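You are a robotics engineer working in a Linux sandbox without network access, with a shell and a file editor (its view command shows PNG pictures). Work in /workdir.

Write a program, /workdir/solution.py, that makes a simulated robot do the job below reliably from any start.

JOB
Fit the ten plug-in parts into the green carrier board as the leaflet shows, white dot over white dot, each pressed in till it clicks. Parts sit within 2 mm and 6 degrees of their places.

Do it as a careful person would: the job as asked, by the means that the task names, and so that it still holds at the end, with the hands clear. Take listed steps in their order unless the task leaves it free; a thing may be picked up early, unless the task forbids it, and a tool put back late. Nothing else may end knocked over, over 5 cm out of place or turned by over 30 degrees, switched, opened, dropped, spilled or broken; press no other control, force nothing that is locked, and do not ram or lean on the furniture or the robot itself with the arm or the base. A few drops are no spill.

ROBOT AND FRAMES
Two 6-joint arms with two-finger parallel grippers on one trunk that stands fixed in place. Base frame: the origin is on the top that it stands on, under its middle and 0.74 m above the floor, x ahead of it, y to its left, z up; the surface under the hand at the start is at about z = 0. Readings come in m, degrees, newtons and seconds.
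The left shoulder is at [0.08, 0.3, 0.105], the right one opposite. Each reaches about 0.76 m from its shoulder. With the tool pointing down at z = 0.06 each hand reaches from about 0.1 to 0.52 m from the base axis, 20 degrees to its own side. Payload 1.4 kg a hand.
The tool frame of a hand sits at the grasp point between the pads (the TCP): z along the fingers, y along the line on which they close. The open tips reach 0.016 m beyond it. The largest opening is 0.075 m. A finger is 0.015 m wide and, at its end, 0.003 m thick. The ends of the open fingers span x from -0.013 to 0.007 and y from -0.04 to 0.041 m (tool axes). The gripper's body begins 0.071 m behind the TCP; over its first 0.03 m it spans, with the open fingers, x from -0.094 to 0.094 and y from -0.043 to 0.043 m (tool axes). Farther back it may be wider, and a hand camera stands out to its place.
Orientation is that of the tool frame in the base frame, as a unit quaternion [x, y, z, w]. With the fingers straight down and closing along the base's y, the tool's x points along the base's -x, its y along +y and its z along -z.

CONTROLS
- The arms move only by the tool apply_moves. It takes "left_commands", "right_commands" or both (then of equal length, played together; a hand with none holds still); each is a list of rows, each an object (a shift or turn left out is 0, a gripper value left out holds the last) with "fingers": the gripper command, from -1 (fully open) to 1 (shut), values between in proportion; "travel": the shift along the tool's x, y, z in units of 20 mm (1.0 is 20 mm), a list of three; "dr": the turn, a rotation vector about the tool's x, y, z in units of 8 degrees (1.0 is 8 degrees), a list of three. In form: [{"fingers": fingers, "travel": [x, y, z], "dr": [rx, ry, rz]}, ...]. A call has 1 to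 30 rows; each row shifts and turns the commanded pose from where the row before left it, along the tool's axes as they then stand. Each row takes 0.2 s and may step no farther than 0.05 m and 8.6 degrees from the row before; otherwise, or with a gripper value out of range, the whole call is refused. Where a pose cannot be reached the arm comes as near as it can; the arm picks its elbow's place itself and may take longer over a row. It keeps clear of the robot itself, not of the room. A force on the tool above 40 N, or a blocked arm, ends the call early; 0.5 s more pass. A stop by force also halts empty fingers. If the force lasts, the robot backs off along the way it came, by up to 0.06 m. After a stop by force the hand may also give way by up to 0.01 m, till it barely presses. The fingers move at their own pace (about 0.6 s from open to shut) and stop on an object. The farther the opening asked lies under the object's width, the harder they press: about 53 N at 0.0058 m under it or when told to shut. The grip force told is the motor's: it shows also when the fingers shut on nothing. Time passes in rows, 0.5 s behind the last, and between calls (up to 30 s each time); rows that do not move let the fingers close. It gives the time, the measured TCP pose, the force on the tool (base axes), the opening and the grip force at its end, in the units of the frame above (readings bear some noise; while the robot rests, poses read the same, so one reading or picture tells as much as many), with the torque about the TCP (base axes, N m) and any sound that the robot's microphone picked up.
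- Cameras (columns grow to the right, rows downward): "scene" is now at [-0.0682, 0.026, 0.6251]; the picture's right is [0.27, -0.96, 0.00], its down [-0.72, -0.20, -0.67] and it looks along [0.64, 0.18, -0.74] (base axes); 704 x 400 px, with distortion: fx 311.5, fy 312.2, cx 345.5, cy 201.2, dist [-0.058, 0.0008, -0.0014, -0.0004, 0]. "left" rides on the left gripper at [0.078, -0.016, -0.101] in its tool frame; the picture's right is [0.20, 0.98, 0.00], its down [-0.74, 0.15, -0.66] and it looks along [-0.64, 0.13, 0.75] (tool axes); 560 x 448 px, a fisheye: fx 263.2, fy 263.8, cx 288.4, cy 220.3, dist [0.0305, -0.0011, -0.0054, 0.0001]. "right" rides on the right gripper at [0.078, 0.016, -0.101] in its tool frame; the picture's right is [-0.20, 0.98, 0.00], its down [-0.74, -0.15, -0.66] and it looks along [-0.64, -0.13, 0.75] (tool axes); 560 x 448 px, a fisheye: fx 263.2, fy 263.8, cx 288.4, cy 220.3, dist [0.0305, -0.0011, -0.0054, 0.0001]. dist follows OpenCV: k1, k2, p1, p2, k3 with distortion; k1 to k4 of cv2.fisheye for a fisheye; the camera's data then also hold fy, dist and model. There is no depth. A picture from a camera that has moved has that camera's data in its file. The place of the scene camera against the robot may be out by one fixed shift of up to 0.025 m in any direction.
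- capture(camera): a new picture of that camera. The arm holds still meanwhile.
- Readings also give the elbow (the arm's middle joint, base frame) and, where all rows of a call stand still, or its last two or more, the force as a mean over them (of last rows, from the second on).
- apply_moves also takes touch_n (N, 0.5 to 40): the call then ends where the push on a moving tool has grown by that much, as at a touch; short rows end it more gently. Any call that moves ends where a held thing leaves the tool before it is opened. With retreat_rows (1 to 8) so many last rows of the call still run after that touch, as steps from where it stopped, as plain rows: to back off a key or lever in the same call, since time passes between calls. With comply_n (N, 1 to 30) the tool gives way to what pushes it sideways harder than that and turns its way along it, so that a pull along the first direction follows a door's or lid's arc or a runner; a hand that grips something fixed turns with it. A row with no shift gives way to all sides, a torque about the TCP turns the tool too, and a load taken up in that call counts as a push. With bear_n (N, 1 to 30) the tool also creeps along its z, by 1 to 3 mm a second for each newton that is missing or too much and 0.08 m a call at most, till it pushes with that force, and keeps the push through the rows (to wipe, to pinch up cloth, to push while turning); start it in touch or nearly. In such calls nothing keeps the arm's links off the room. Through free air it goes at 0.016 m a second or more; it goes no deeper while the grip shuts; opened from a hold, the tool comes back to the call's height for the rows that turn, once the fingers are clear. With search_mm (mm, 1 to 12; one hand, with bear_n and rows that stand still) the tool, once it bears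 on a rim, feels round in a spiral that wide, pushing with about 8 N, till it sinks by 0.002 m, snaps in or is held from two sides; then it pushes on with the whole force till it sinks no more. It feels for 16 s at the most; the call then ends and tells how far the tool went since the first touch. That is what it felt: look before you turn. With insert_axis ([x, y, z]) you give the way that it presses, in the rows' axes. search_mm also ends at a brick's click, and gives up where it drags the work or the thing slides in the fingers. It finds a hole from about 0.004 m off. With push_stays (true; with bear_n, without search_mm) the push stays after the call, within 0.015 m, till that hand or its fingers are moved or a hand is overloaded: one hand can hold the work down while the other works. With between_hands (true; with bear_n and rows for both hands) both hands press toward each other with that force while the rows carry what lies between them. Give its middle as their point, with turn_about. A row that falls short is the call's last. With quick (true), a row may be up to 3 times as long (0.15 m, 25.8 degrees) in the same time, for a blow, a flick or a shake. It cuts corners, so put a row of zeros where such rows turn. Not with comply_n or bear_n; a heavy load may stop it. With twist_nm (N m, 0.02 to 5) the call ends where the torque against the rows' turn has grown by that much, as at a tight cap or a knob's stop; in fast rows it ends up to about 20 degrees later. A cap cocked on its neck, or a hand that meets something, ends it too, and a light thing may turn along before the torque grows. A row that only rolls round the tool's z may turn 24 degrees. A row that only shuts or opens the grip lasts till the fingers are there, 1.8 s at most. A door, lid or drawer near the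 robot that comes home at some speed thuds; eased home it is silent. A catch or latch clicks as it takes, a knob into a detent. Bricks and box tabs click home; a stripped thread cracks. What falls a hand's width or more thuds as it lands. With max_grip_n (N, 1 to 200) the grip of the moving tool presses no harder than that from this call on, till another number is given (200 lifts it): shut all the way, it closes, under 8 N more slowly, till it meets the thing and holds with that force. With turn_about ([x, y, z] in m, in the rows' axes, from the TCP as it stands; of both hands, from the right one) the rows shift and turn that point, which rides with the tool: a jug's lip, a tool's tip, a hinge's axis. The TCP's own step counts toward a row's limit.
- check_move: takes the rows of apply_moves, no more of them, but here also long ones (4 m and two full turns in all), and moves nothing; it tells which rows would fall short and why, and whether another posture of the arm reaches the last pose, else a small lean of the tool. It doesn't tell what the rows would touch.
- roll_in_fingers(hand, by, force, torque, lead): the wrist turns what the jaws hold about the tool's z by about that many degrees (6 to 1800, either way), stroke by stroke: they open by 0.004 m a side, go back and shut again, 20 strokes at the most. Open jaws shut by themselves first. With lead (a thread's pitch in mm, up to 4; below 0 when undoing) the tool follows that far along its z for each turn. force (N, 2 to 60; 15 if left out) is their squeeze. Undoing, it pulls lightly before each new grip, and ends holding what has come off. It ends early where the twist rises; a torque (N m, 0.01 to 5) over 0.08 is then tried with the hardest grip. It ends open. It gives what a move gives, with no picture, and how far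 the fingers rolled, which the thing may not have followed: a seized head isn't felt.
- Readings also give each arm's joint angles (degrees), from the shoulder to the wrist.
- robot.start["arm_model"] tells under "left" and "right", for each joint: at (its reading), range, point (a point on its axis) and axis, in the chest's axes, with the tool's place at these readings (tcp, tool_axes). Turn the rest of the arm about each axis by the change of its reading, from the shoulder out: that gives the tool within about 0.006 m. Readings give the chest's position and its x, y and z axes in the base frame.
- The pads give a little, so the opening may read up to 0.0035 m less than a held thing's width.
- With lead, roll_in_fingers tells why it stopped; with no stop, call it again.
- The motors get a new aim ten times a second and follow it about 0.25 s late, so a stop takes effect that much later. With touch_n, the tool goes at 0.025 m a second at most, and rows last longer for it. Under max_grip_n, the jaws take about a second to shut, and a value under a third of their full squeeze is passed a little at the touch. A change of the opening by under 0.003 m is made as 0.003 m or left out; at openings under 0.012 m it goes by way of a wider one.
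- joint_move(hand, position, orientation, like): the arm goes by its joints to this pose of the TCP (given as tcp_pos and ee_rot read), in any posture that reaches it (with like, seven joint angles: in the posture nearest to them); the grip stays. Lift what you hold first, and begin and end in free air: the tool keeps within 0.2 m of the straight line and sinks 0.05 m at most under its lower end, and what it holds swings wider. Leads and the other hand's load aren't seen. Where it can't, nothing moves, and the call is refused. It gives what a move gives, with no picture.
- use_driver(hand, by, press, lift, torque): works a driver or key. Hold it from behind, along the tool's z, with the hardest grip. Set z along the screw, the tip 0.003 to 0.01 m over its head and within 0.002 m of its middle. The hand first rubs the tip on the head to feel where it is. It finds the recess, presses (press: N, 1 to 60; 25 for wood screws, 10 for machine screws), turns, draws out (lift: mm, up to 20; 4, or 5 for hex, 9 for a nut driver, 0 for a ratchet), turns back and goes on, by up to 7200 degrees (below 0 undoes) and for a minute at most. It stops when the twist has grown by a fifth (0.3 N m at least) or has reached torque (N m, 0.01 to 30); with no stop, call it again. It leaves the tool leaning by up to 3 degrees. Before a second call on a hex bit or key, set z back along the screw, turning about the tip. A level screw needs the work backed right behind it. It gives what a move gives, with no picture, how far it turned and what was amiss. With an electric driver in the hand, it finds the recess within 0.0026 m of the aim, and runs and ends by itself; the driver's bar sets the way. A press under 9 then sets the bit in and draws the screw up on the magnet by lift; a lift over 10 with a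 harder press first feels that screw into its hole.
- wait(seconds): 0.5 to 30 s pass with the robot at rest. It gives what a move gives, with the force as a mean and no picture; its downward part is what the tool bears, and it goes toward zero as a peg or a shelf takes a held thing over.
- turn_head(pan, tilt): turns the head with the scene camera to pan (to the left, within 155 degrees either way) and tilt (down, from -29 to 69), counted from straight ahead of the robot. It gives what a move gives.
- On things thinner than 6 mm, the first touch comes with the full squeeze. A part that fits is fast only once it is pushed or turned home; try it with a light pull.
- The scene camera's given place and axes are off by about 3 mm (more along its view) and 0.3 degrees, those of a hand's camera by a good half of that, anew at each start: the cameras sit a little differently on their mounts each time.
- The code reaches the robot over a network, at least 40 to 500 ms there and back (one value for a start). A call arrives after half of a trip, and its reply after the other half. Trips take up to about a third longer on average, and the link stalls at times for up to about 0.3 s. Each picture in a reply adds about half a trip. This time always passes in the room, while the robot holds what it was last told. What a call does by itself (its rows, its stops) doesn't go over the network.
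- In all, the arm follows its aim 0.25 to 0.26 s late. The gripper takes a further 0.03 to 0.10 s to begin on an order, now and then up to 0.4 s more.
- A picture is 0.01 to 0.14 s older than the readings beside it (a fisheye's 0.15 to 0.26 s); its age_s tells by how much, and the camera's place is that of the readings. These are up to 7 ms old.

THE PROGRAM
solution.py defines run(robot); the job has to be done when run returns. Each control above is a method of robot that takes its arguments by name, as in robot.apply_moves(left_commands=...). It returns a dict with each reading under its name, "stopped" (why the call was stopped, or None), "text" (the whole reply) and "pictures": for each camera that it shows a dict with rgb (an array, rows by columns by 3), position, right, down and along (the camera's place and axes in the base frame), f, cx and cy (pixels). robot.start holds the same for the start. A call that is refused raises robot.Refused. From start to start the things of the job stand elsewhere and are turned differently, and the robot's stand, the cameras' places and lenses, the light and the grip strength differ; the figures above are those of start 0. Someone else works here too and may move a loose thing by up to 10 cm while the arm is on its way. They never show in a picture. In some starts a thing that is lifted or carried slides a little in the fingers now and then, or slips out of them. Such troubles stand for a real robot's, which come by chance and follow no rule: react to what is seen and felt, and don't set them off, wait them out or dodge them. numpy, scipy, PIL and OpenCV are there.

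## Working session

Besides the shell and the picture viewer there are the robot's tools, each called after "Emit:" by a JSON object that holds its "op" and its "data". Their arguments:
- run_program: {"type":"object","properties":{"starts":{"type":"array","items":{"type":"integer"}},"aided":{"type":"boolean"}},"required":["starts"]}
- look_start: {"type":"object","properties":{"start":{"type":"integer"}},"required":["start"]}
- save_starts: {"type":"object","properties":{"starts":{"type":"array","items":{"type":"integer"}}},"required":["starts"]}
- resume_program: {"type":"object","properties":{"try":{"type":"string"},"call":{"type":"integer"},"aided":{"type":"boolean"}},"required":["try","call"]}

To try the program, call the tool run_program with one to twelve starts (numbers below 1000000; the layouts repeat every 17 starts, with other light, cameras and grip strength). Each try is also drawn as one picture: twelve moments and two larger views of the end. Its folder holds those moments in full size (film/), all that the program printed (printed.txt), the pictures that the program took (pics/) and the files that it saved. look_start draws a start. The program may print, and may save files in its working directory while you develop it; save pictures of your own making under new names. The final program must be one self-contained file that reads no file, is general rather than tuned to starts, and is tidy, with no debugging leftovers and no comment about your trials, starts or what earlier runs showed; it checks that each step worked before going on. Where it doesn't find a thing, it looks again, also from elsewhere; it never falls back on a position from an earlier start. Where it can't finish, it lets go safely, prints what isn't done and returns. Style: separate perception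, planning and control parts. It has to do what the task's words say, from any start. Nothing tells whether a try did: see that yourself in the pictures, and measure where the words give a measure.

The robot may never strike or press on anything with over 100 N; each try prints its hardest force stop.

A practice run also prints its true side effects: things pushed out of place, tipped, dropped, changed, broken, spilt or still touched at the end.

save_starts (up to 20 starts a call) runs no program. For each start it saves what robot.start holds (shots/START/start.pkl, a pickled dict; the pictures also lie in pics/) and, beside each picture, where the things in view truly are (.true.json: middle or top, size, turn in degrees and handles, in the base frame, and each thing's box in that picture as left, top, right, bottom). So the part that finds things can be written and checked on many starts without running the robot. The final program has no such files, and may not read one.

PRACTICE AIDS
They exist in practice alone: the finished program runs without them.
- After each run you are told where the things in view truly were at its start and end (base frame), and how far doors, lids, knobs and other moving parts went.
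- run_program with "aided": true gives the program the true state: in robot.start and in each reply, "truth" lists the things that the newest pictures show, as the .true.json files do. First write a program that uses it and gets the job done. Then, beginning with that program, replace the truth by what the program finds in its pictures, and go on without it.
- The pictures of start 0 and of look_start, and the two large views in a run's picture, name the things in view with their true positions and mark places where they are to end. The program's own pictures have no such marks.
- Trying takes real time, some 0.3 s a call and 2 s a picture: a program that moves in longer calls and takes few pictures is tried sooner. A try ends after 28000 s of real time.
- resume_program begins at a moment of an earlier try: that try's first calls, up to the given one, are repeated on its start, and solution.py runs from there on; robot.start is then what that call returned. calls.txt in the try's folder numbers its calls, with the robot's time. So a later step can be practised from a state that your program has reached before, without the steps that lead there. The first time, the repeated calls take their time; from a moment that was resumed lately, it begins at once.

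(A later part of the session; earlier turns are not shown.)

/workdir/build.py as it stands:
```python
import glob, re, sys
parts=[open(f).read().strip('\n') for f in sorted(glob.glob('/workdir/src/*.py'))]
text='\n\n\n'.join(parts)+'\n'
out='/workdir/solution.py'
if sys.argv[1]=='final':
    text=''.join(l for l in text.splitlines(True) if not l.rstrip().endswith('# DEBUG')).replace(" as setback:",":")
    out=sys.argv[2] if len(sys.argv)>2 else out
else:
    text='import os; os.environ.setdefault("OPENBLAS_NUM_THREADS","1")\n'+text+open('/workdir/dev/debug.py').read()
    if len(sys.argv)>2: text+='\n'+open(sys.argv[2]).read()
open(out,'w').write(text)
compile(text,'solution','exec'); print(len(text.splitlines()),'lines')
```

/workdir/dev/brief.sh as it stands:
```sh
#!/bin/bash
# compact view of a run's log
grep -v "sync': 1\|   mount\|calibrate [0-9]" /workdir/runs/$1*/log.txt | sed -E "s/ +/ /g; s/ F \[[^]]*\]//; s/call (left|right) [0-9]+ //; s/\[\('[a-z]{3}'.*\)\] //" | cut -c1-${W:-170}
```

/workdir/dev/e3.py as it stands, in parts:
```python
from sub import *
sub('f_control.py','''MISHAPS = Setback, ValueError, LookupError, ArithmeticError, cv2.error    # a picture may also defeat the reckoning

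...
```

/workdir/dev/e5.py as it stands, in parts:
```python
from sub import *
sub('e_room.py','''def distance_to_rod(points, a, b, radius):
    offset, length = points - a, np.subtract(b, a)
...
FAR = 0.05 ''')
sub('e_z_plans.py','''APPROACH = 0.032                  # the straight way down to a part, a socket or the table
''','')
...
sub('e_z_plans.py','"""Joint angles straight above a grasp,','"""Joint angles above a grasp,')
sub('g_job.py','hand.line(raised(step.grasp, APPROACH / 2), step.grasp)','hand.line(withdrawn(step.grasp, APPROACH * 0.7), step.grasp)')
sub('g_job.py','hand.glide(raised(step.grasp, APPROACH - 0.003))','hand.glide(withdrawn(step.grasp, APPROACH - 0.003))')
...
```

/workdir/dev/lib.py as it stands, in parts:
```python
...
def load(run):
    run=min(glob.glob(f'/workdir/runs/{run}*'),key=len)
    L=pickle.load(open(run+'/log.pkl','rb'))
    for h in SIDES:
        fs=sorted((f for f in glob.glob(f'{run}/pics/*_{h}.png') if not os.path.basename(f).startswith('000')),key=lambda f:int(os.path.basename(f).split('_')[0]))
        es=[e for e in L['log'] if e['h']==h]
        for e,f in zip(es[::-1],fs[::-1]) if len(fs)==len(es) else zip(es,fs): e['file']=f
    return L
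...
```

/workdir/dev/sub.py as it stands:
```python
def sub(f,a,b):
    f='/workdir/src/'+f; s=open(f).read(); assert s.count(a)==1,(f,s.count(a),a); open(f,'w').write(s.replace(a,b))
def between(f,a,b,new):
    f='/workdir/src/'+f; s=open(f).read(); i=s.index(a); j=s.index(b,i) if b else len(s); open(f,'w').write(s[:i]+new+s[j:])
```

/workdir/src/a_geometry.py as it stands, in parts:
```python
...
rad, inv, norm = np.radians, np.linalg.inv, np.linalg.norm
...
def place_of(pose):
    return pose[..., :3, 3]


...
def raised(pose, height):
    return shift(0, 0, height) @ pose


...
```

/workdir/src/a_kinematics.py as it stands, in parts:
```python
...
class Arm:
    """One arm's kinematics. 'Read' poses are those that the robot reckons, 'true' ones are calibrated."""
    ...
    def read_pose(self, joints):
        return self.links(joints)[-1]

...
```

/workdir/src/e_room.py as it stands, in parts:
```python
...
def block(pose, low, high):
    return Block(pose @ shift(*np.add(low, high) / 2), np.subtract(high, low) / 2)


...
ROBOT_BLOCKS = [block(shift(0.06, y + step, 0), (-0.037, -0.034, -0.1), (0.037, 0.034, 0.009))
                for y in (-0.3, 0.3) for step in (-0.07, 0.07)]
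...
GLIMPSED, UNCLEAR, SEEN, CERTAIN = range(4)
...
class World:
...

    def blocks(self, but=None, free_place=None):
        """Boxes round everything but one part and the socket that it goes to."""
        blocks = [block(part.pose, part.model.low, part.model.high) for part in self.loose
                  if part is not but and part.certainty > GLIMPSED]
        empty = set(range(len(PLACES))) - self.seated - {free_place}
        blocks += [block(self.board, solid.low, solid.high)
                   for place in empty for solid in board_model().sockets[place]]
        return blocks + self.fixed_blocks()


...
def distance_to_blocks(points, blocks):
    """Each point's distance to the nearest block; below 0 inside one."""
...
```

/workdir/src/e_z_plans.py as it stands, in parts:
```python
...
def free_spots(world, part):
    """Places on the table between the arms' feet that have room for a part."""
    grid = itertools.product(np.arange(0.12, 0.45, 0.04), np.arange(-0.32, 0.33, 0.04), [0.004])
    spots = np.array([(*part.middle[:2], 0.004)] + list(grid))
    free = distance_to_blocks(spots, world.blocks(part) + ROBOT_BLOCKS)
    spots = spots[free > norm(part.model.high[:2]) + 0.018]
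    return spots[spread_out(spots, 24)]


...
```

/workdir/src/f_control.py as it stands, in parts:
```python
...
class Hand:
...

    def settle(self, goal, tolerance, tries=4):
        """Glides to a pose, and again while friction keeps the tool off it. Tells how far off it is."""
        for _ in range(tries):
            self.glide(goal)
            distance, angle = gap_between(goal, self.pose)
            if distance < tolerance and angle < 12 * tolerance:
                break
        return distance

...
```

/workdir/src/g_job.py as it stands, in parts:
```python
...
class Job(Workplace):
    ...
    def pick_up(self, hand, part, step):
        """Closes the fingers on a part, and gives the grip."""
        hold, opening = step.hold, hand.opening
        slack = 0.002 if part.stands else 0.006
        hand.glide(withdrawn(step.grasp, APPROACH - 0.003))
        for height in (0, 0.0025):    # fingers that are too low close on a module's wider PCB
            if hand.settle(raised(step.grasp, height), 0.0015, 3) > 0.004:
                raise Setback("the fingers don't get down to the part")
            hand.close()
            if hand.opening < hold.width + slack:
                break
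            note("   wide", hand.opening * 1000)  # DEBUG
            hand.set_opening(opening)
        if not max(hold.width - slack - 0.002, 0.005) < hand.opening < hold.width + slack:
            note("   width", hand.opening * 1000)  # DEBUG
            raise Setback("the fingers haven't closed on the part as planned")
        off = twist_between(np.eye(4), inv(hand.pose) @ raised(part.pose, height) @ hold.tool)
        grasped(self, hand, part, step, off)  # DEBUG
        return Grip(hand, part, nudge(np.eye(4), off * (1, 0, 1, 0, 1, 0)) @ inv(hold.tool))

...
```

```bash
cd /workdir; grep -n -A22 FAILED runs/046_start1008/log.txt | cut -c1-200; for s in 1003 1011; do echo == $s; W=190 bash dev/brief.sh 046_start$s | grep -B17 -A8 "trouble: the plug sinks"; done
```

```text
306:[642 1114s] FAILED Traceback (most recent call last):
307-  File "solution.py", line 2384, in handle
308-    self.set_down(grip, step.target)
309-    ~~~~~~~~~~~~~^^^^^^^^^^^^^^^^^^^
310-  File "solution.py", line 2451, in set_down
311-    self.bring(grip, target)
312-    ~~~~~~~~~~^^^^^^^^^^^^^^
313-  File "solution.py", line 2447, in bring
314-    hand.follow(self.way(hand, within_limits(joints, rad(0.5)), grip=grip))
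315-    ~~~~~~~~~~~^^^^^^^^^^^^^^^^^^^^^^^^^^^^^^^^^^^^^^^^^^^^^^^^^^^^^^^^^^^^
316-  File "solution.py", line 1878, in follow
317-    self._play(self._aims(path), opening)
318-    ~~~~~~~~~~^^^^^^^^^^^^^^^^^^^^^^^^^^^
319-  File "solution.py", line 1875, in _play
320-    self.call(rows)
321-    ~~~~~~~~~^^^^^^
322-  File "solution.py", line 1847, in call
323-    raise Setback(trouble)
324-<run_path>.Setback: a pose is out of reach
325-
326-During handling of the above exception, another exception occurred:
327-
328-Traceback (most recent call last):
== 1003
[104 198s] socket b 0.92 [-0.3 0.4 -0.5] same (0.93, 0, 0) OFF [-0.7, 0.5, 17.9, -0.1, 0.0, 0.0]
[106 202s] LANDED aimed [0. 0.] by readings [-0.3 0.1 3.3 -1. 0.1 0. ] 1 [0.1, 0.1, -1] [0.1, 0.1, -1]
[107 203s] {'bear_n': 12} [362.1 214.4 46.1] w 13.80 heard: snap
[108 203s] socket b 0.92 [ 0.1 0.3 -1.6] same (0.91, 0, 0) OFF [-0.1, 0.6, -0.6, -1.1, 0.1, 0.0]
[110 205s] socket b 0.91 [-0.1 -0.5 0. ] same (0.9, 0, 0) OFF [-0.1, 0.6, -0.6, -1.1, 0.1, 0.0]
[113 209s] ===== 2 driver [200.2 -66.1 10.4]
[113 209s] plan left 7.0 w 15.00 pitch 0 cant 0 final
[118 218s] seen exactly driver 0.81 [205.1 -68.1 0. ] y59.6 whole | vs truth [ 0. -4. -1.] yaw 1 tilt 0/0
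[118 218s] plan left 7.0 w 15.00 pitch 0 cant 0 final
[125 226s] grasped w 13.80 N 52.90 off [ 0.9 0.4 0.2 0.1 -0. -0.2]
[127 227s] in hand p 0.73 [-0.3 0.3 -0.2] | vs truth [ 0. -3. 0.] yaw 0 tilt 0/0
[133 242s] socket b 0.85 [-0.4 1.3 0.7] same (0.94, 0, 0) OFF [-0.5, -1.4, 17.6, -0.1, -0.1, 0.0]
[137 248s] LANDED aimed [0. 0.] by readings [ 0.4 -1.2 2. -1.6 0.3 -0.2] 3 [-0.1, 0.4, -2] [0.4, 0.2, -1]
[138 249s] {'bear_n': 12} [362.5 168.7 50.1] w 13.80 
[139 249s] socket b 0.84 [ 1.1 1.4 -0.4] same (0.94, 0, 0) OFF [-0.8, -0.5, 2.3, -1.5, 0.3, 0.0]
[140 252s] {'bear_n': 20} [362.2 169.1 48.8] w 14.00 
[141 255s] {'bear_n': 30} [360. 169.9 43.3] w 13.80 
[144 258s] trouble: the plug sinks in, but doesn't click as it is held
[148 263s] in hand same (0.94, 0, 0) | vs truth [ 1. 2. -3.] yaw 0 tilt 1/1
[153 269s] SETBACK the plug sinks in, but doesn't click as it is held
[153 269s] ===== 2 driver [440. 240. 10.8]
[153 269s] plan left 6.0 w 15.00 pitch 0 cant -1 final
[159 282s] seen exactly driver 0.85 [438.7 236.8 0. ] y-90.4 whole | vs truth [-1. -0. -1.] yaw -0 tilt 0/0
[159 282s] plan left 6.0 w 15.00 pitch 0 cant 0 final
[164 288s] grasped w 13.80 N 52.90 off [-0.9 -0.9 0.4 0.3 0.1 0.3]
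[166 290s] in hand p 0.71 [0.2 0.1 0.1] | vs truth [-1. -0. 0.] yaw -0 tilt 0/0
== 1011
[24 63s] calibrated left [ 0.02 0.42 -0.51 -2.22 1.7 -1.48] [ 80.6 -16.7 -105.9]
[24 63s] set up [315.5 289.4 18. ] y-89.5 [ 1.4 18.4 4.4] [518.6 322.5 0. ] y-1.5
[24 63s] scene [('sens', [325.0, 601.0]), ('driv??', [303.0, 557.0]), ('driv??', [423.0, 315.0]), ('fuse', [457.0, 250.0]), ('buzz', [366.0, 115.0]), ('regu', [119.0, 447.0]), ('driv', [312.
[24 63s] scene [('fuse', [457.0, 250.0]), ('driv??', [423.0, 315.0]), ('buzz', [366.0, 115.0]), ('proc', [354.0, 20.0]), ('driv', [312.0, 92.0]), ('driv', [297.0, 546.0]), ('rela??', [270.0,
[24 63s] ===== 0 driver [296.9 546.3 10.4]
[24 63s] plan left 6.0 w 15.00 pitch 0 cant 0 final
[30 83s] seen exactly driver 0.85 [297.3 549.1 0. ] y99.8 whole | vs truth [-2. 2. -1.] yaw 1 tilt 0/0
[30 83s] plan left 6.0 w 15.00 pitch 0 cant 0 final
[37 91s] grasped w 13.90 N 58.40 off [ 0.7 0.2 1.4 -0.2 0.1 -0.3]
[39 92s] in hand p 0.81 [0.1 0.2 0. ] | vs truth [-2. 2. 0.] yaw 1 tilt 0/0
[45 106s] socket b 0.78 [-1.9 2.1 1.7] same (0.95, 0, 0) OFF [1.0, -1.4, 14.7, -0.8, -1.5, -0.2]
[48 110s] LANDED aimed [0. 0.] by readings [-0.3 -1.5 0.1 -2.1 -0.3 0.2] 2 [0.5, 0.4, -1] [0.2, 0.3, -1]
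[49 112s] {'bear_n': 12} [360.6 362.4 53.4] w 13.90 
[50 112s] socket b 0.72 [-1.6 2.9 0.9] same (0.93, 0, 0) OFF [-0.7, -2.2, 1.1, -1.9, 0.2, 0.3]
[51 115s] {'bear_n': 20} [360.1 363. 53.1] w 13.90 
[52 117s] {'bear_n': 30} [357.5 362.9 48.1] w 13.90 
[55 121s] trouble: the plug sinks in, but doesn't click as it is held
[59 126s] in hand same (0.88, 0, 0) | vs truth [ 1. -2. -2.] yaw 0 tilt 3/1
[64 132s] SETBACK the plug sinks in, but doesn't click as it is held
[64 132s] ===== 0 driver [440. 320. 11.2]
[64 132s] plan left 7.0 w 15.00 pitch 3 cant 0 final
[70 145s] seen exactly driver 0.57 [420.7 315.7 0. ] y-147.2 whole | vs truth [ 1. 2. -1.] yaw -178 tilt 0/0
[70 145s] plan left 7.0 w 15.00 pitch 0 cant 0 final
[74 154s] SETBACK the part isn't where it was seen
[74 154s] ===== 0 driver [311.8 92.2 10.4]
```

```bash
cd /workdir; W=190 bash dev/brief.sh 046_start1011 | grep -A26 "^\[64 132s\] SETBACK"; echo; sed -n 328,360p runs/046_start1008/log.txt | grep -v '^    ' | cut -c1-200; W=330 bash dev/brief.sh 046_start1008 | grep -v '^ ' | grep -B12 -A3 "FAILED"; grep -c FAST runs/04[2-6]*/log.txt runs/03[89]*/log.txt | grep -v ':0'
```

```text
[64 132s] SETBACK the plug sinks in, but doesn't click as it is held
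[64 132s] ===== 0 driver [440. 320. 11.2]
[64 132s] plan left 7.0 w 15.00 pitch 3 cant 0 final
[70 145s] seen exactly driver 0.57 [420.7 315.7 0. ] y-147.2 whole | vs truth [ 1. 2. -1.] yaw -178 tilt 0/0
[70 145s] plan left 7.0 w 15.00 pitch 0 cant 0 final
[74 154s] SETBACK the part isn't where it was seen
[74 154s] ===== 0 driver [311.8 92.2 10.4]
[74 154s] plan left 6.0 w 15.00 pitch 0 cant 0 final
[79 162s] seen exactly driver 0.87 [309.4 90.6 0. ] y-91.5 whole | vs truth [ 2. -2. -1.] yaw 1 tilt 0/0
[79 162s] plan left 6.0 w 15.00 pitch 0 cant 0 final
[84 168s] grasped w 13.90 N 58.40 off [ 0.8 -1. 0.2 0.2 0.1 0. ]
[86 170s] in hand p 0.79 [ 0. 0.2 -0. ] | vs truth [ 2. -2. -0.] yaw 1 tilt 0/1
[91 178s] socket b 0.79 [-2.3 1.9 1.9] same (0.94, 0, 0) OFF [2.3, -0.1, 15.4, -0.7, -1.2, -0.5]
[95 183s] LANDED aimed [0. 0.] by readings [ 0.3 -1.1 1.6 -1.8 -0.1 -0.1] 3 [-0.0, 0.6, -1] [0.0, 0.3, -1]
[96 185s] {'bear_n': 12} [360.5 362.6 53.6] w 13.90 
[97 185s] socket b 0.75 [-1.8 2.5 1. ] same (0.95, 0, 0) OFF [-0.6, -1.7, 2.5, -1.7, 0.2, -0.1]
[98 188s] {'bear_n': 20} [360.3 362.9 53.1] w 13.90 
[99 190s] {'bear_n': 30} [357.7 362.4 48.4] w 13.90 
[100 191s] miss [-2.5 -2. 0. ] drift [-0.6 -1.7 0. ]
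[103 193s] socket b 0.80 [-2.1 2.1 1.4] same (0.93, 0, 0) OFF [2.0, -0.2, 15.3, -0.6, -1.3, -0.6]
[110 201s] LANDED aimed [0.28 0.86] by readings [ 0.5 0.6 3.6 -1.2 0. -0.3] 6 [1.1, 0.7, -2] [-0.2, 0.4, -1]
[111 203s] {'bear_n': 12} [362.3 360.5 51.6] w 13.90 
[112 203s] socket b 0.77 [-2.1 2.4 0.9] same (0.93, 0, 0) OFF [-0.1, 0.2, 4.1, -1.1, 0.1, -0.2]
[113 206s] {'bear_n': 20} [362.1 360.7 51.2] w 13.90 
[114 208s] {'bear_n': 30} [359.2 360. 42.1] w 13.90 heard: snap
[116 209s] socket b 0.77 [-1.8 2.1 0.9] same (0.7, 0, 1) OFF [-0.3, -0.3, -0.7, -0.3, 1.6, -0.2]
[122 220s] seen exactly driver 0.57 [421.9 314.4 0. ] y31.4 whole | vs truth [ 2. 0. -1.] yaw 0 tilt 0/0

Traceback (most recent call last):
  File "solution.py", line 1853, in sync
  File "solution.py", line 2537, in f
Refused: it found no way there; nothing moved

[642 1114s]    SYNC REFUSED
[642 1114s]    call right 0 {'sync': 1} [  97.5 -115.7   68.4] F [0.3, -1.2, -3.4] w 21.10 right hand out of reach, approached as far as the arm can: row 27 (row 27: the arm would meet the robot's bod
[644 1116s]    call right 0 {'sync': 1} [ 100.8 -113.4   77.4] F [-2.1, -0.8, 0.1] w 21.10 
[646 1118s]    MOVED? (0.39, 0, 0) [(-0.1, 0.82, 2135), (-0.1, 0.82, 2138), (-0.1, 0.82, 2136), (-6.6, 0.6, 5257), (-0.1, 0.82, 2136)]
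[646 1118s]    in hand p 0.82 [0.1 0.2 0.1] | vs truth [ 2. -1.  0.] yaw -37 tilt 54/53
[651 1125s] SETBACK a pose is out of reach
[651 1125s] ===== 8 fuse [122.6 -81.   14.4]
[651 1125s]    plan left 9.0 w 10.00 pitch -30 cant -27 [122.6 -81.    0. ] y90.0 up [0. 0. 1.]
[660 1150s]    seen exactly fuse 0.76 [116.9 -62.5   5. ] y32.1  [('fus', 0.756, 32), ('fus', 0.752, 33), ('fus', 0.742, 118), ('fus', 0.731, -151), ('fus', 0.711, -62), ('fus', 0.358, 138)] | vs trut
[660 1150s]    plan right 35.0 w 22.00 pitch 48 cant 0 [122.2 -71.    0. ] y-120.0 up [0. 0. 1.]
[669 1177s]    seen exactly fuse 0.91 [113.4 -77.8   5. ] y119.9 whole [('fus', 0.908, 120), ('fus', 0.855, -154), ('fus', 0.845, -61), ('fus', 0.781, 31), ('fus', 0.78, 30), ('fus', 0.694, 24)] | vs 
[669 1177s]    plan right 12.0 w 22.00 pitch 0 cant 0 [235.  -71.3   5. ] y30.0 up [0. 1. 0.]
[675 1191s]    seen fuse 0.14 [12.6 28.   0. ] y45.0   | vs truth [-111.   97.    5.] yaw -74 tilt 0/90
[675 1191s]    seen exactly fuse 0.94 [115.2 -73.2   5. ] y119.3 whole [('fus', 0.944, 119), ('fus', 0.942, 119), ('fus', 0.942, 119), ('fus', 0.876, -61), ('fus', 0.814, 31), ('fus', 0.798, -149)] | 
[675 1191s]    plan right 12.0 w 22.00 pitch 0 cant 0 [119.  -76.9   5. ] y150.0 up [0. 1. 0.]
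[680 1199s]    grasped w 21.10 N 52.80 off [-0.7 -0.9 -0.7 -0.  -0.2 -0.2]
[682 1201s]    in hand p 0.72 [-0.3  0.4 -0.1] | vs truth [-0.  0.  0.] yaw 0 tilt 90/90
[612 1062s] plan right 101.0 w 20.00 pitch 0 cant 0 [115. -71.3 5. ] y30.0 up [0. 1. 0.]
[618 1071s] grasped w 18.80 N 53.10 off [ 0.1 -1.4 0.6 0.3 -0.3 0. ]
[620 1073s] in hand p 0.63 [-0.1 0.1 -0.1] | vs truth [ 0. 1. -1.] yaw 0 tilt 90/90
[623 1079s] in hand same (0.7, 0, 0) | vs truth [ 2. 1. -0.] yaw 0 tilt 90/90
[628 1085s] ===== 8 fuse [120. -80. 5.]
[628 1085s] plan right 18.0 w 22.00 pitch -36 cant 0 [120. -80. 0.] y-150.0 up [0. 0. 1.]
[633 1096s] seen exactly fuse 0.71 [117.6 -72.3 5. ] y29.6 whole | vs truth [ 3. -0. 0.] yaw -0 tilt 90/90
[633 1096s] plan right 18.0 w 22.00 pitch -35 cant 0 [122.6 -81. 0. ] y-150.0 up [0. 0. 1.]
[638 1106s] grasped w 21.10 N 52.50 off [-1.4 -0. 0.7 -0.1 3. -0.2]
[640 1107s] in hand p 0.73 [ 0.2 -0.3 0.1] | vs truth [2. 0. 1.] yaw -0 tilt 90/90
[641 1114s] {} [ 97.5 -115.7 68.4] w 21.10 right hand out of reach, approached as far as the arm can: row 27 (row 27: the arm would meet the robot's body; short by 0.005 m and 3.0 degrees)
[641 1114s] trouble: a pose is out of reach
[642 1114s] FAILED Traceback (most recent call last):
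<run_path>.Setback: a pose is out of reach

During handling of the above exception, another exception occurred:
```

```bash
cd /workdir; for s in 1012 1014; do echo == $s; W=260 bash dev/brief.sh 046_start$s | grep -B5 -A7 "trouble: the fingers don't get"; done; W=190 bash dev/brief.sh 046_start1011 | grep -A60 "^\[122 220s\]" | grep "seen\|=====\|SETB\|grasped" | head -12
```

```text
== 1012
[173 302s] socket b 0.83 [-0.3 0.2 0.3] same (0.83, 0, 0) OFF [1.5, 0.4, -2.4, 0.5, -0.0, -0.4]
[176 306s] ===== 3 regulator [446.2 121.2 10. ]
[176 306s] plan left 7.0 w 22.00 pitch 0 cant 0 [400. 320. 0.] y90.0 up [0. 0. 1.]
[180 312s] seen exactly regulator 0.84 [445.5 119.4 0. ] y132.8 whole | vs truth [-0. -1. -0.] yaw -0 tilt 0/0
[180 312s] plan left 7.0 w 22.00 pitch 0 cant 0 [400. 320. 0.] y90.0 up [0. 0. 1.]
[186 318s] trouble: the fingers don't get down to the part
[189 320s] SETBACK the fingers don't get down to the part
[189 320s] ===== 3 regulator [445.5 119.4 10. ]
[189 320s] plan left 1.0 w 34.00 pitch 0 cant 0 [400. 320. 0.] y0.0 up [0. 0. 1.]
[194 329s] seen exactly regulator 0.75 [444.4 119.7 0. ] y132.4 whole | vs truth [-2. -0. -0.] yaw -1 tilt 0/0
[194 329s] plan left 1.0 w 34.00 pitch 0 cant 0 [400. 320. 0.] y0.0 up [0. 0. 1.]
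[201 337s] grasped w 33.00 N 54.00 off [-0.8 -0.4 1.9 0.2 -0. 0.2]
[203 338s] in hand p 0.78 [0.2 0. 0.1] | vs truth [-2. -0. 1.] yaw -0 tilt 0/0
== 1014
[370 607s] socket b 0.87 [ 1.2 1.2 -0.3] same (0.87, 0, 0) OFF [0.0, -0.8, 1.6, -1.2, 0.3, 0.1]
[373 611s] ===== 6 radio [ 134.2 -161.7 9.5]
[373 611s] plan left 6.0 w 20.00 pitch 0 cant 0 final
[378 621s] seen exactly radio 0.85 [ 132.6 -158.5 0. ] y25.3 whole | vs truth [-2. 2. -0.] yaw -1 tilt 0/0
[378 621s] plan left 6.0 w 20.00 pitch 0 cant 0 final
[384 627s] trouble: the fingers don't get down to the part
[387 630s] SETBACK the fingers don't get down to the part
[387 630s] ===== 6 radio [ 132.6 -158.5 9.6]
[387 630s] plan left 6.0 w 20.00 pitch 0 cant 0 final
[391 634s] seen exactly radio 0.89 [ 132.4 -158.7 0. ] y25.1 whole | vs truth [-3. 1. -0.] yaw -1 tilt 0/0
[391 634s] seen fuse -1.45 [ 133.2 -156.6 0. ] y45.0 whole | vs truth [-267. -499. 5.] yaw 79 tilt 0/90
[391 634s] seen buzzer 0.76 [15.1 70.6 8.9] y165.0 | vs truth [-336. 246. -0.] yaw 1 tilt 90/0
[391 634s] plan left 6.0 w 20.00 pitch 0 cant 0 final
[122 220s] seen exactly driver 0.57 [421.9 314.4 0. ] y31.4 whole | vs truth [ 2. 0. -1.] yaw 0 tilt 0/0
[122 220s] ===== 1 driver [421.9 314.4 10.4]
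[126 227s] seen exactly driver 0.65 [422.4 315.2 0. ] y32.2 | vs truth [ 2. 1. -1.] yaw 1 tilt 0/0
[131 236s] grasped w 13.90 N 58.20 off [ 0.3 1. 0.3 -0. 0.2 -0.1]
[157 278s] seen buzzer 0.97 [367.5 115.9 0. ] y30.0 whole | vs truth [ 4. 1. -0.] yaw 7 tilt 0/0
[157 278s] seen sensor 0.94 [324. 600.9 0. ] y90.0 whole | vs truth [-2. 2. 0.] yaw 5 tilt 0/0
[157 278s] seen fuse 0.94 [461.4 258.4 5. ] y-30.0 whole | vs truth [2. 2. 0.] yaw 3 tilt 90/90
[162 292s] seen exactly fuse 0.90 [461.3 257.1 5. ] y-32.4 whole | vs truth [2. 1. 0.] yaw 1 tilt 90/90
[167 308s] seen exactly driver 0.85 [435.4 364.9 21. ] y94.5 whole | vs truth [ 1. 1. -0.] yaw -72 tilt 179/180
[167 308s] ===== 2 driver [435.4 364.8 10.6]
[173 326s] seen exactly driver 0.91 [433.5 365.3 21. ] y93.5 whole | vs truth [-0. 1. -0.] yaw -72 tilt 179/180
[179 336s] grasped w 23.00 N 57.30 off [ 1.5 -1.6 0.2 0.3 -2.3 -0.2]
```

```bash
cd /workdir/dev; python - <<'EOF'
from lib import *
for run, a, b in (('046_start1012', 179, 187), ('046_start1014', 377, 385), ('046_start1014', 391, 399)):
    L = pickle.load(open(f'/workdir/runs/{run}/log.pkl', 'rb'))
    print(run)
    for m in L['moves']:
        if a <= m['n'] <= b:
            arm = Arm(m['h'])
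            want, got = arm.read_pose(m['path'][-1]), arm.read_pose(m['end'])
            print(m['n'], len(m['path']), 'want', place_of(want) * 1000, 'err', (place_of(got) - place_of(want)) * 1000, 'dq', np.degrees(m['end'] - m['path'][-1]).round(1), 'aim-end', np.degrees(m['aim'] - m['end']).round(1), m['known'])
EOF
```

```text
046_start1012
179 16 want [448.436 121.763  53.569] err [-0.623  0.433 -1.276] dq [ 0.1 -0.3  0.8 -0.5  0.3 -0.2] aim-end [-0.1 -0.4 -0.6 -0.1 -0.3  0.2] True
183 1 want [447.882 119.898  50.556] err [-0.138 -0.25   0.839] dq [-0.1 -0.1  0.   0.  -0.2  0. ] aim-end [ 0.3  0.8  0.2 -0.6 -0.3 -0.5] True
184 3 want [447.979 119.697  21.555] err [2.191 0.189 2.047] dq [-0.2  0.3 -1.   0.5 -0.  -0. ] aim-end [ 0.1  0.4  1.2 -1.1  0.   0. ] True
185 1 want [447.979 119.697  21.555] err [ 2.408 -0.905  3.508] dq [-0.   0.1 -1.1  0.5 -0.  -0. ] aim-end [ 0.3 -0.8  1.3 -1.1  0.   0. ] True
186 1 want [447.979 119.697  21.555] err [ 2.584 -0.719  3.513] dq [-0.1  0.1 -1.1  0.5 -0.  -0. ] aim-end [ 0.  -0.8  1.3 -1.1  0.   0. ] True
046_start1014
381 1 want [ 144.928 -146.202   49.87 ] err [ 0.645 -0.923 -2.758] dq [-0.1  0.3  0.1 -0.4 -0.   0.1] aim-end [ 0.3 -1.   0.1 -0.2  0.  -0.6] True
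382 3 want [ 144.633 -145.608   20.914] err [ 1.201  0.504 -1.653] dq [-0.2 -0.2  0.7 -0.6 -0.1  0.2] aim-end [ 0.2  0.2 -0.5 -0.   0.1 -0.2] True
383 1 want [ 144.633 -145.608   20.914] err [ 0.049  1.633 -0.895] dq [-0.  -0.1  0.4 -0.   0.  -0.1] aim-end [ 0.3  0.8 -1.   0.6 -0.  -0.4] True
384 1 want [ 144.633 -145.608   20.914] err [ 2.752 -2.266  2.847] dq [-0.3 -0.1 -0.4 -0.1 -0.  -0. ] aim-end [ 0.2  0.1 -0.2  0.1  0.   0. ] True
046_start1014
394 1 want [ 144.789 -146.397   49.877] err [ 1.22  -0.123 -1.982] dq [-0.1  0.   0.4 -0.5  0.  -0.2] aim-end [ 0.1  0.7 -0.2 -0.1 -0.  -0.3] True
395 3 want [ 144.494 -145.802   20.92 ] err [0.218 0.433 0.801] dq [-0.  -0.2  0.1  0.   0.  -0.1] aim-end [ 0.3  0.9  0.1 -0.6 -0.   0.1] True
397 3 want [ 145.054 -145.926   53.123] err [ 0.033  0.349 -1.126] dq [-0.   0.4 -0.4  0.4  0.   0. ] aim-end [-0.  -0.4 -0.2  0.2 -0.  -0. ] True
```

```bash
cd /workdir/dev; grep -n "settle(\|\.blocks(" ../src/*.py x_*.py | cut -c1-170; python - <<'EOF'
from sub import sub
sub('f_control.py', '''    def settle(self, goal, tolerance, tries=4):
        """Glides to a pose, and again while friction keeps the tool off it. Tells how far off it is."""
        for _ in range(tries):
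''', '''    def settle(self, goal):
        """Glides to a pose, and again while friction keeps the tool off it. Tells how far off it is."""
        for tolerance in (0.0015, 0.002, 0.003, 0.004):
''')
sub('g_job.py', 'hand.settle(raised(step.grasp, height), 0.0015, 3) > 0.004', 'hand.settle(raised(step.grasp, height)) > 0.004')
sub('e_room.py', '''    def blocks(self, but=None, free_place=None):
        """Boxes round everything but one part and the socket that it goes to."""
        blocks = [block(part.pose, part.model.low, part.model.high) for part in self.loose
                  if part is not but and part.certainty > GLIMPSED]
''', '''    def blocks(self, but=None, free_place=None, least_certainty=UNCLEAR):
        """Boxes round everything but one part and the socket that it goes to."""
        blocks = [block(part.pose, part.model.low, part.model.high) for part in self.loose
                  if part is not but and part.certainty >= least_certainty]
''')
sub('e_z_plans.py', 'distance_to_blocks(spots, world.blocks(part) + ROBOT_BLOCKS)', 'distance_to_blocks(spots, world.blocks(part, least_certainty=GLIMPSED) + ROBOT_BLOCKS)')
EOF
cd ..; python build.py dev; python - <<'EOF'
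# how well does the list of loose parts cover the true parts right after set-up?
import glob, re, ast, pickle, numpy as np
for d in sorted(glob.glob('/workdir/runs/046_*') + glob.glob('/workdir/runs/03[89]_*')):
    text = open(d + '/log.txt').read()
    head = text[:text.index('=====')]
    last = ast.literal_eval(re.findall(r'scene (\[.*\])', head)[-1])
    L = pickle.load(open(d + '/log.pkl', 'rb'))['log']
    truth = [t for t in L[0]['truth']]
    seen = {}
    for e in L:
        if e['n'] > 40: break
        for t in e.get('truth') or []:
            if t['name'] != 'leaflet': seen.setdefault((t['name'], round(t['centre'][0] * 30), round(t['centre'][1] * 30)), t)
    P = np.array([p for _, p in last])
    missing = [(k[0][:8], (np.array(t['centre'][:2]) * 1000).round().tolist()) for k, t in seen.items() if np.linalg.norm(P - np.array(t['centre'][:2]) * 1000, axis=1).min() > 22 and t['centre'][2] < 0.015]
    print(d[-13:], len(last), 'glimpsed', sum('??' in k for k, _ in last), 'missing', missing)
EOF
```

```text
../src/d_z_finding.py:204:        self.blocks, self.size = world.blocks(), norm(self.model.high - self.model.low)
../src/e_z_plans.py:109:    free = distance_to_blocks(spots, world.blocks(part) + ROBOT_BLOCKS)
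../src/f_control.py:130:    def settle(self, goal, tolerance, tries=4):
../src/g_job.py:31:        return Room(hand.arm, self.world.blocks(but, free_place), arm_rods(other, other.posture(*PARK)))
../src/g_job.py:410:            if hand.settle(raised(step.grasp, height), 0.0015, 3) > 0.004:
2623 lines
/038_start170 10 glimpsed 1 missing []
/038_start171 12 glimpsed 2 missing []
/038_start172 12 glimpsed 4 missing []
/038_start173 13 glimpsed 4 missing []
/038_start174 13 glimpsed 3 missing []
/038_start175 11 glimpsed 1 missing []
/038_start176 13 glimpsed 3 missing []
/038_start177 12 glimpsed 2 missing []
/038_start178 11 glimpsed 3 missing []
/039_start179 13 glimpsed 3 missing []
/039_start180 12 glimpsed 2 missing []
/039_start181 13 glimpsed 5 missing []
/039_start182 13 glimpsed 3 missing []
/039_start183 12 glimpsed 3 missing []
/039_start184 13 glimpsed 3 missing []
/039_start185 12 glimpsed 3 missing []
/039_start186 12 glimpsed 3 missing []
046_start1003 10 glimpsed 1 missing []
046_start1004 12 glimpsed 3 missing []
046_start1005 11 glimpsed 3 missing []
046_start1006 12 glimpsed 3 missing []
046_start1007 13 glimpsed 3 missing []
046_start1008 11 glimpsed 1 missing []
046_start1009 13 glimpsed 3 missing []
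046_start1010 11 glimpsed 1 missing []
046_start1011 11 glimpsed 2 missing []
046_start1012 11 glimpsed 1 missing []
046_start1013 13 glimpsed 3 missing []
046_start1014 12 glimpsed 4 missing []
```

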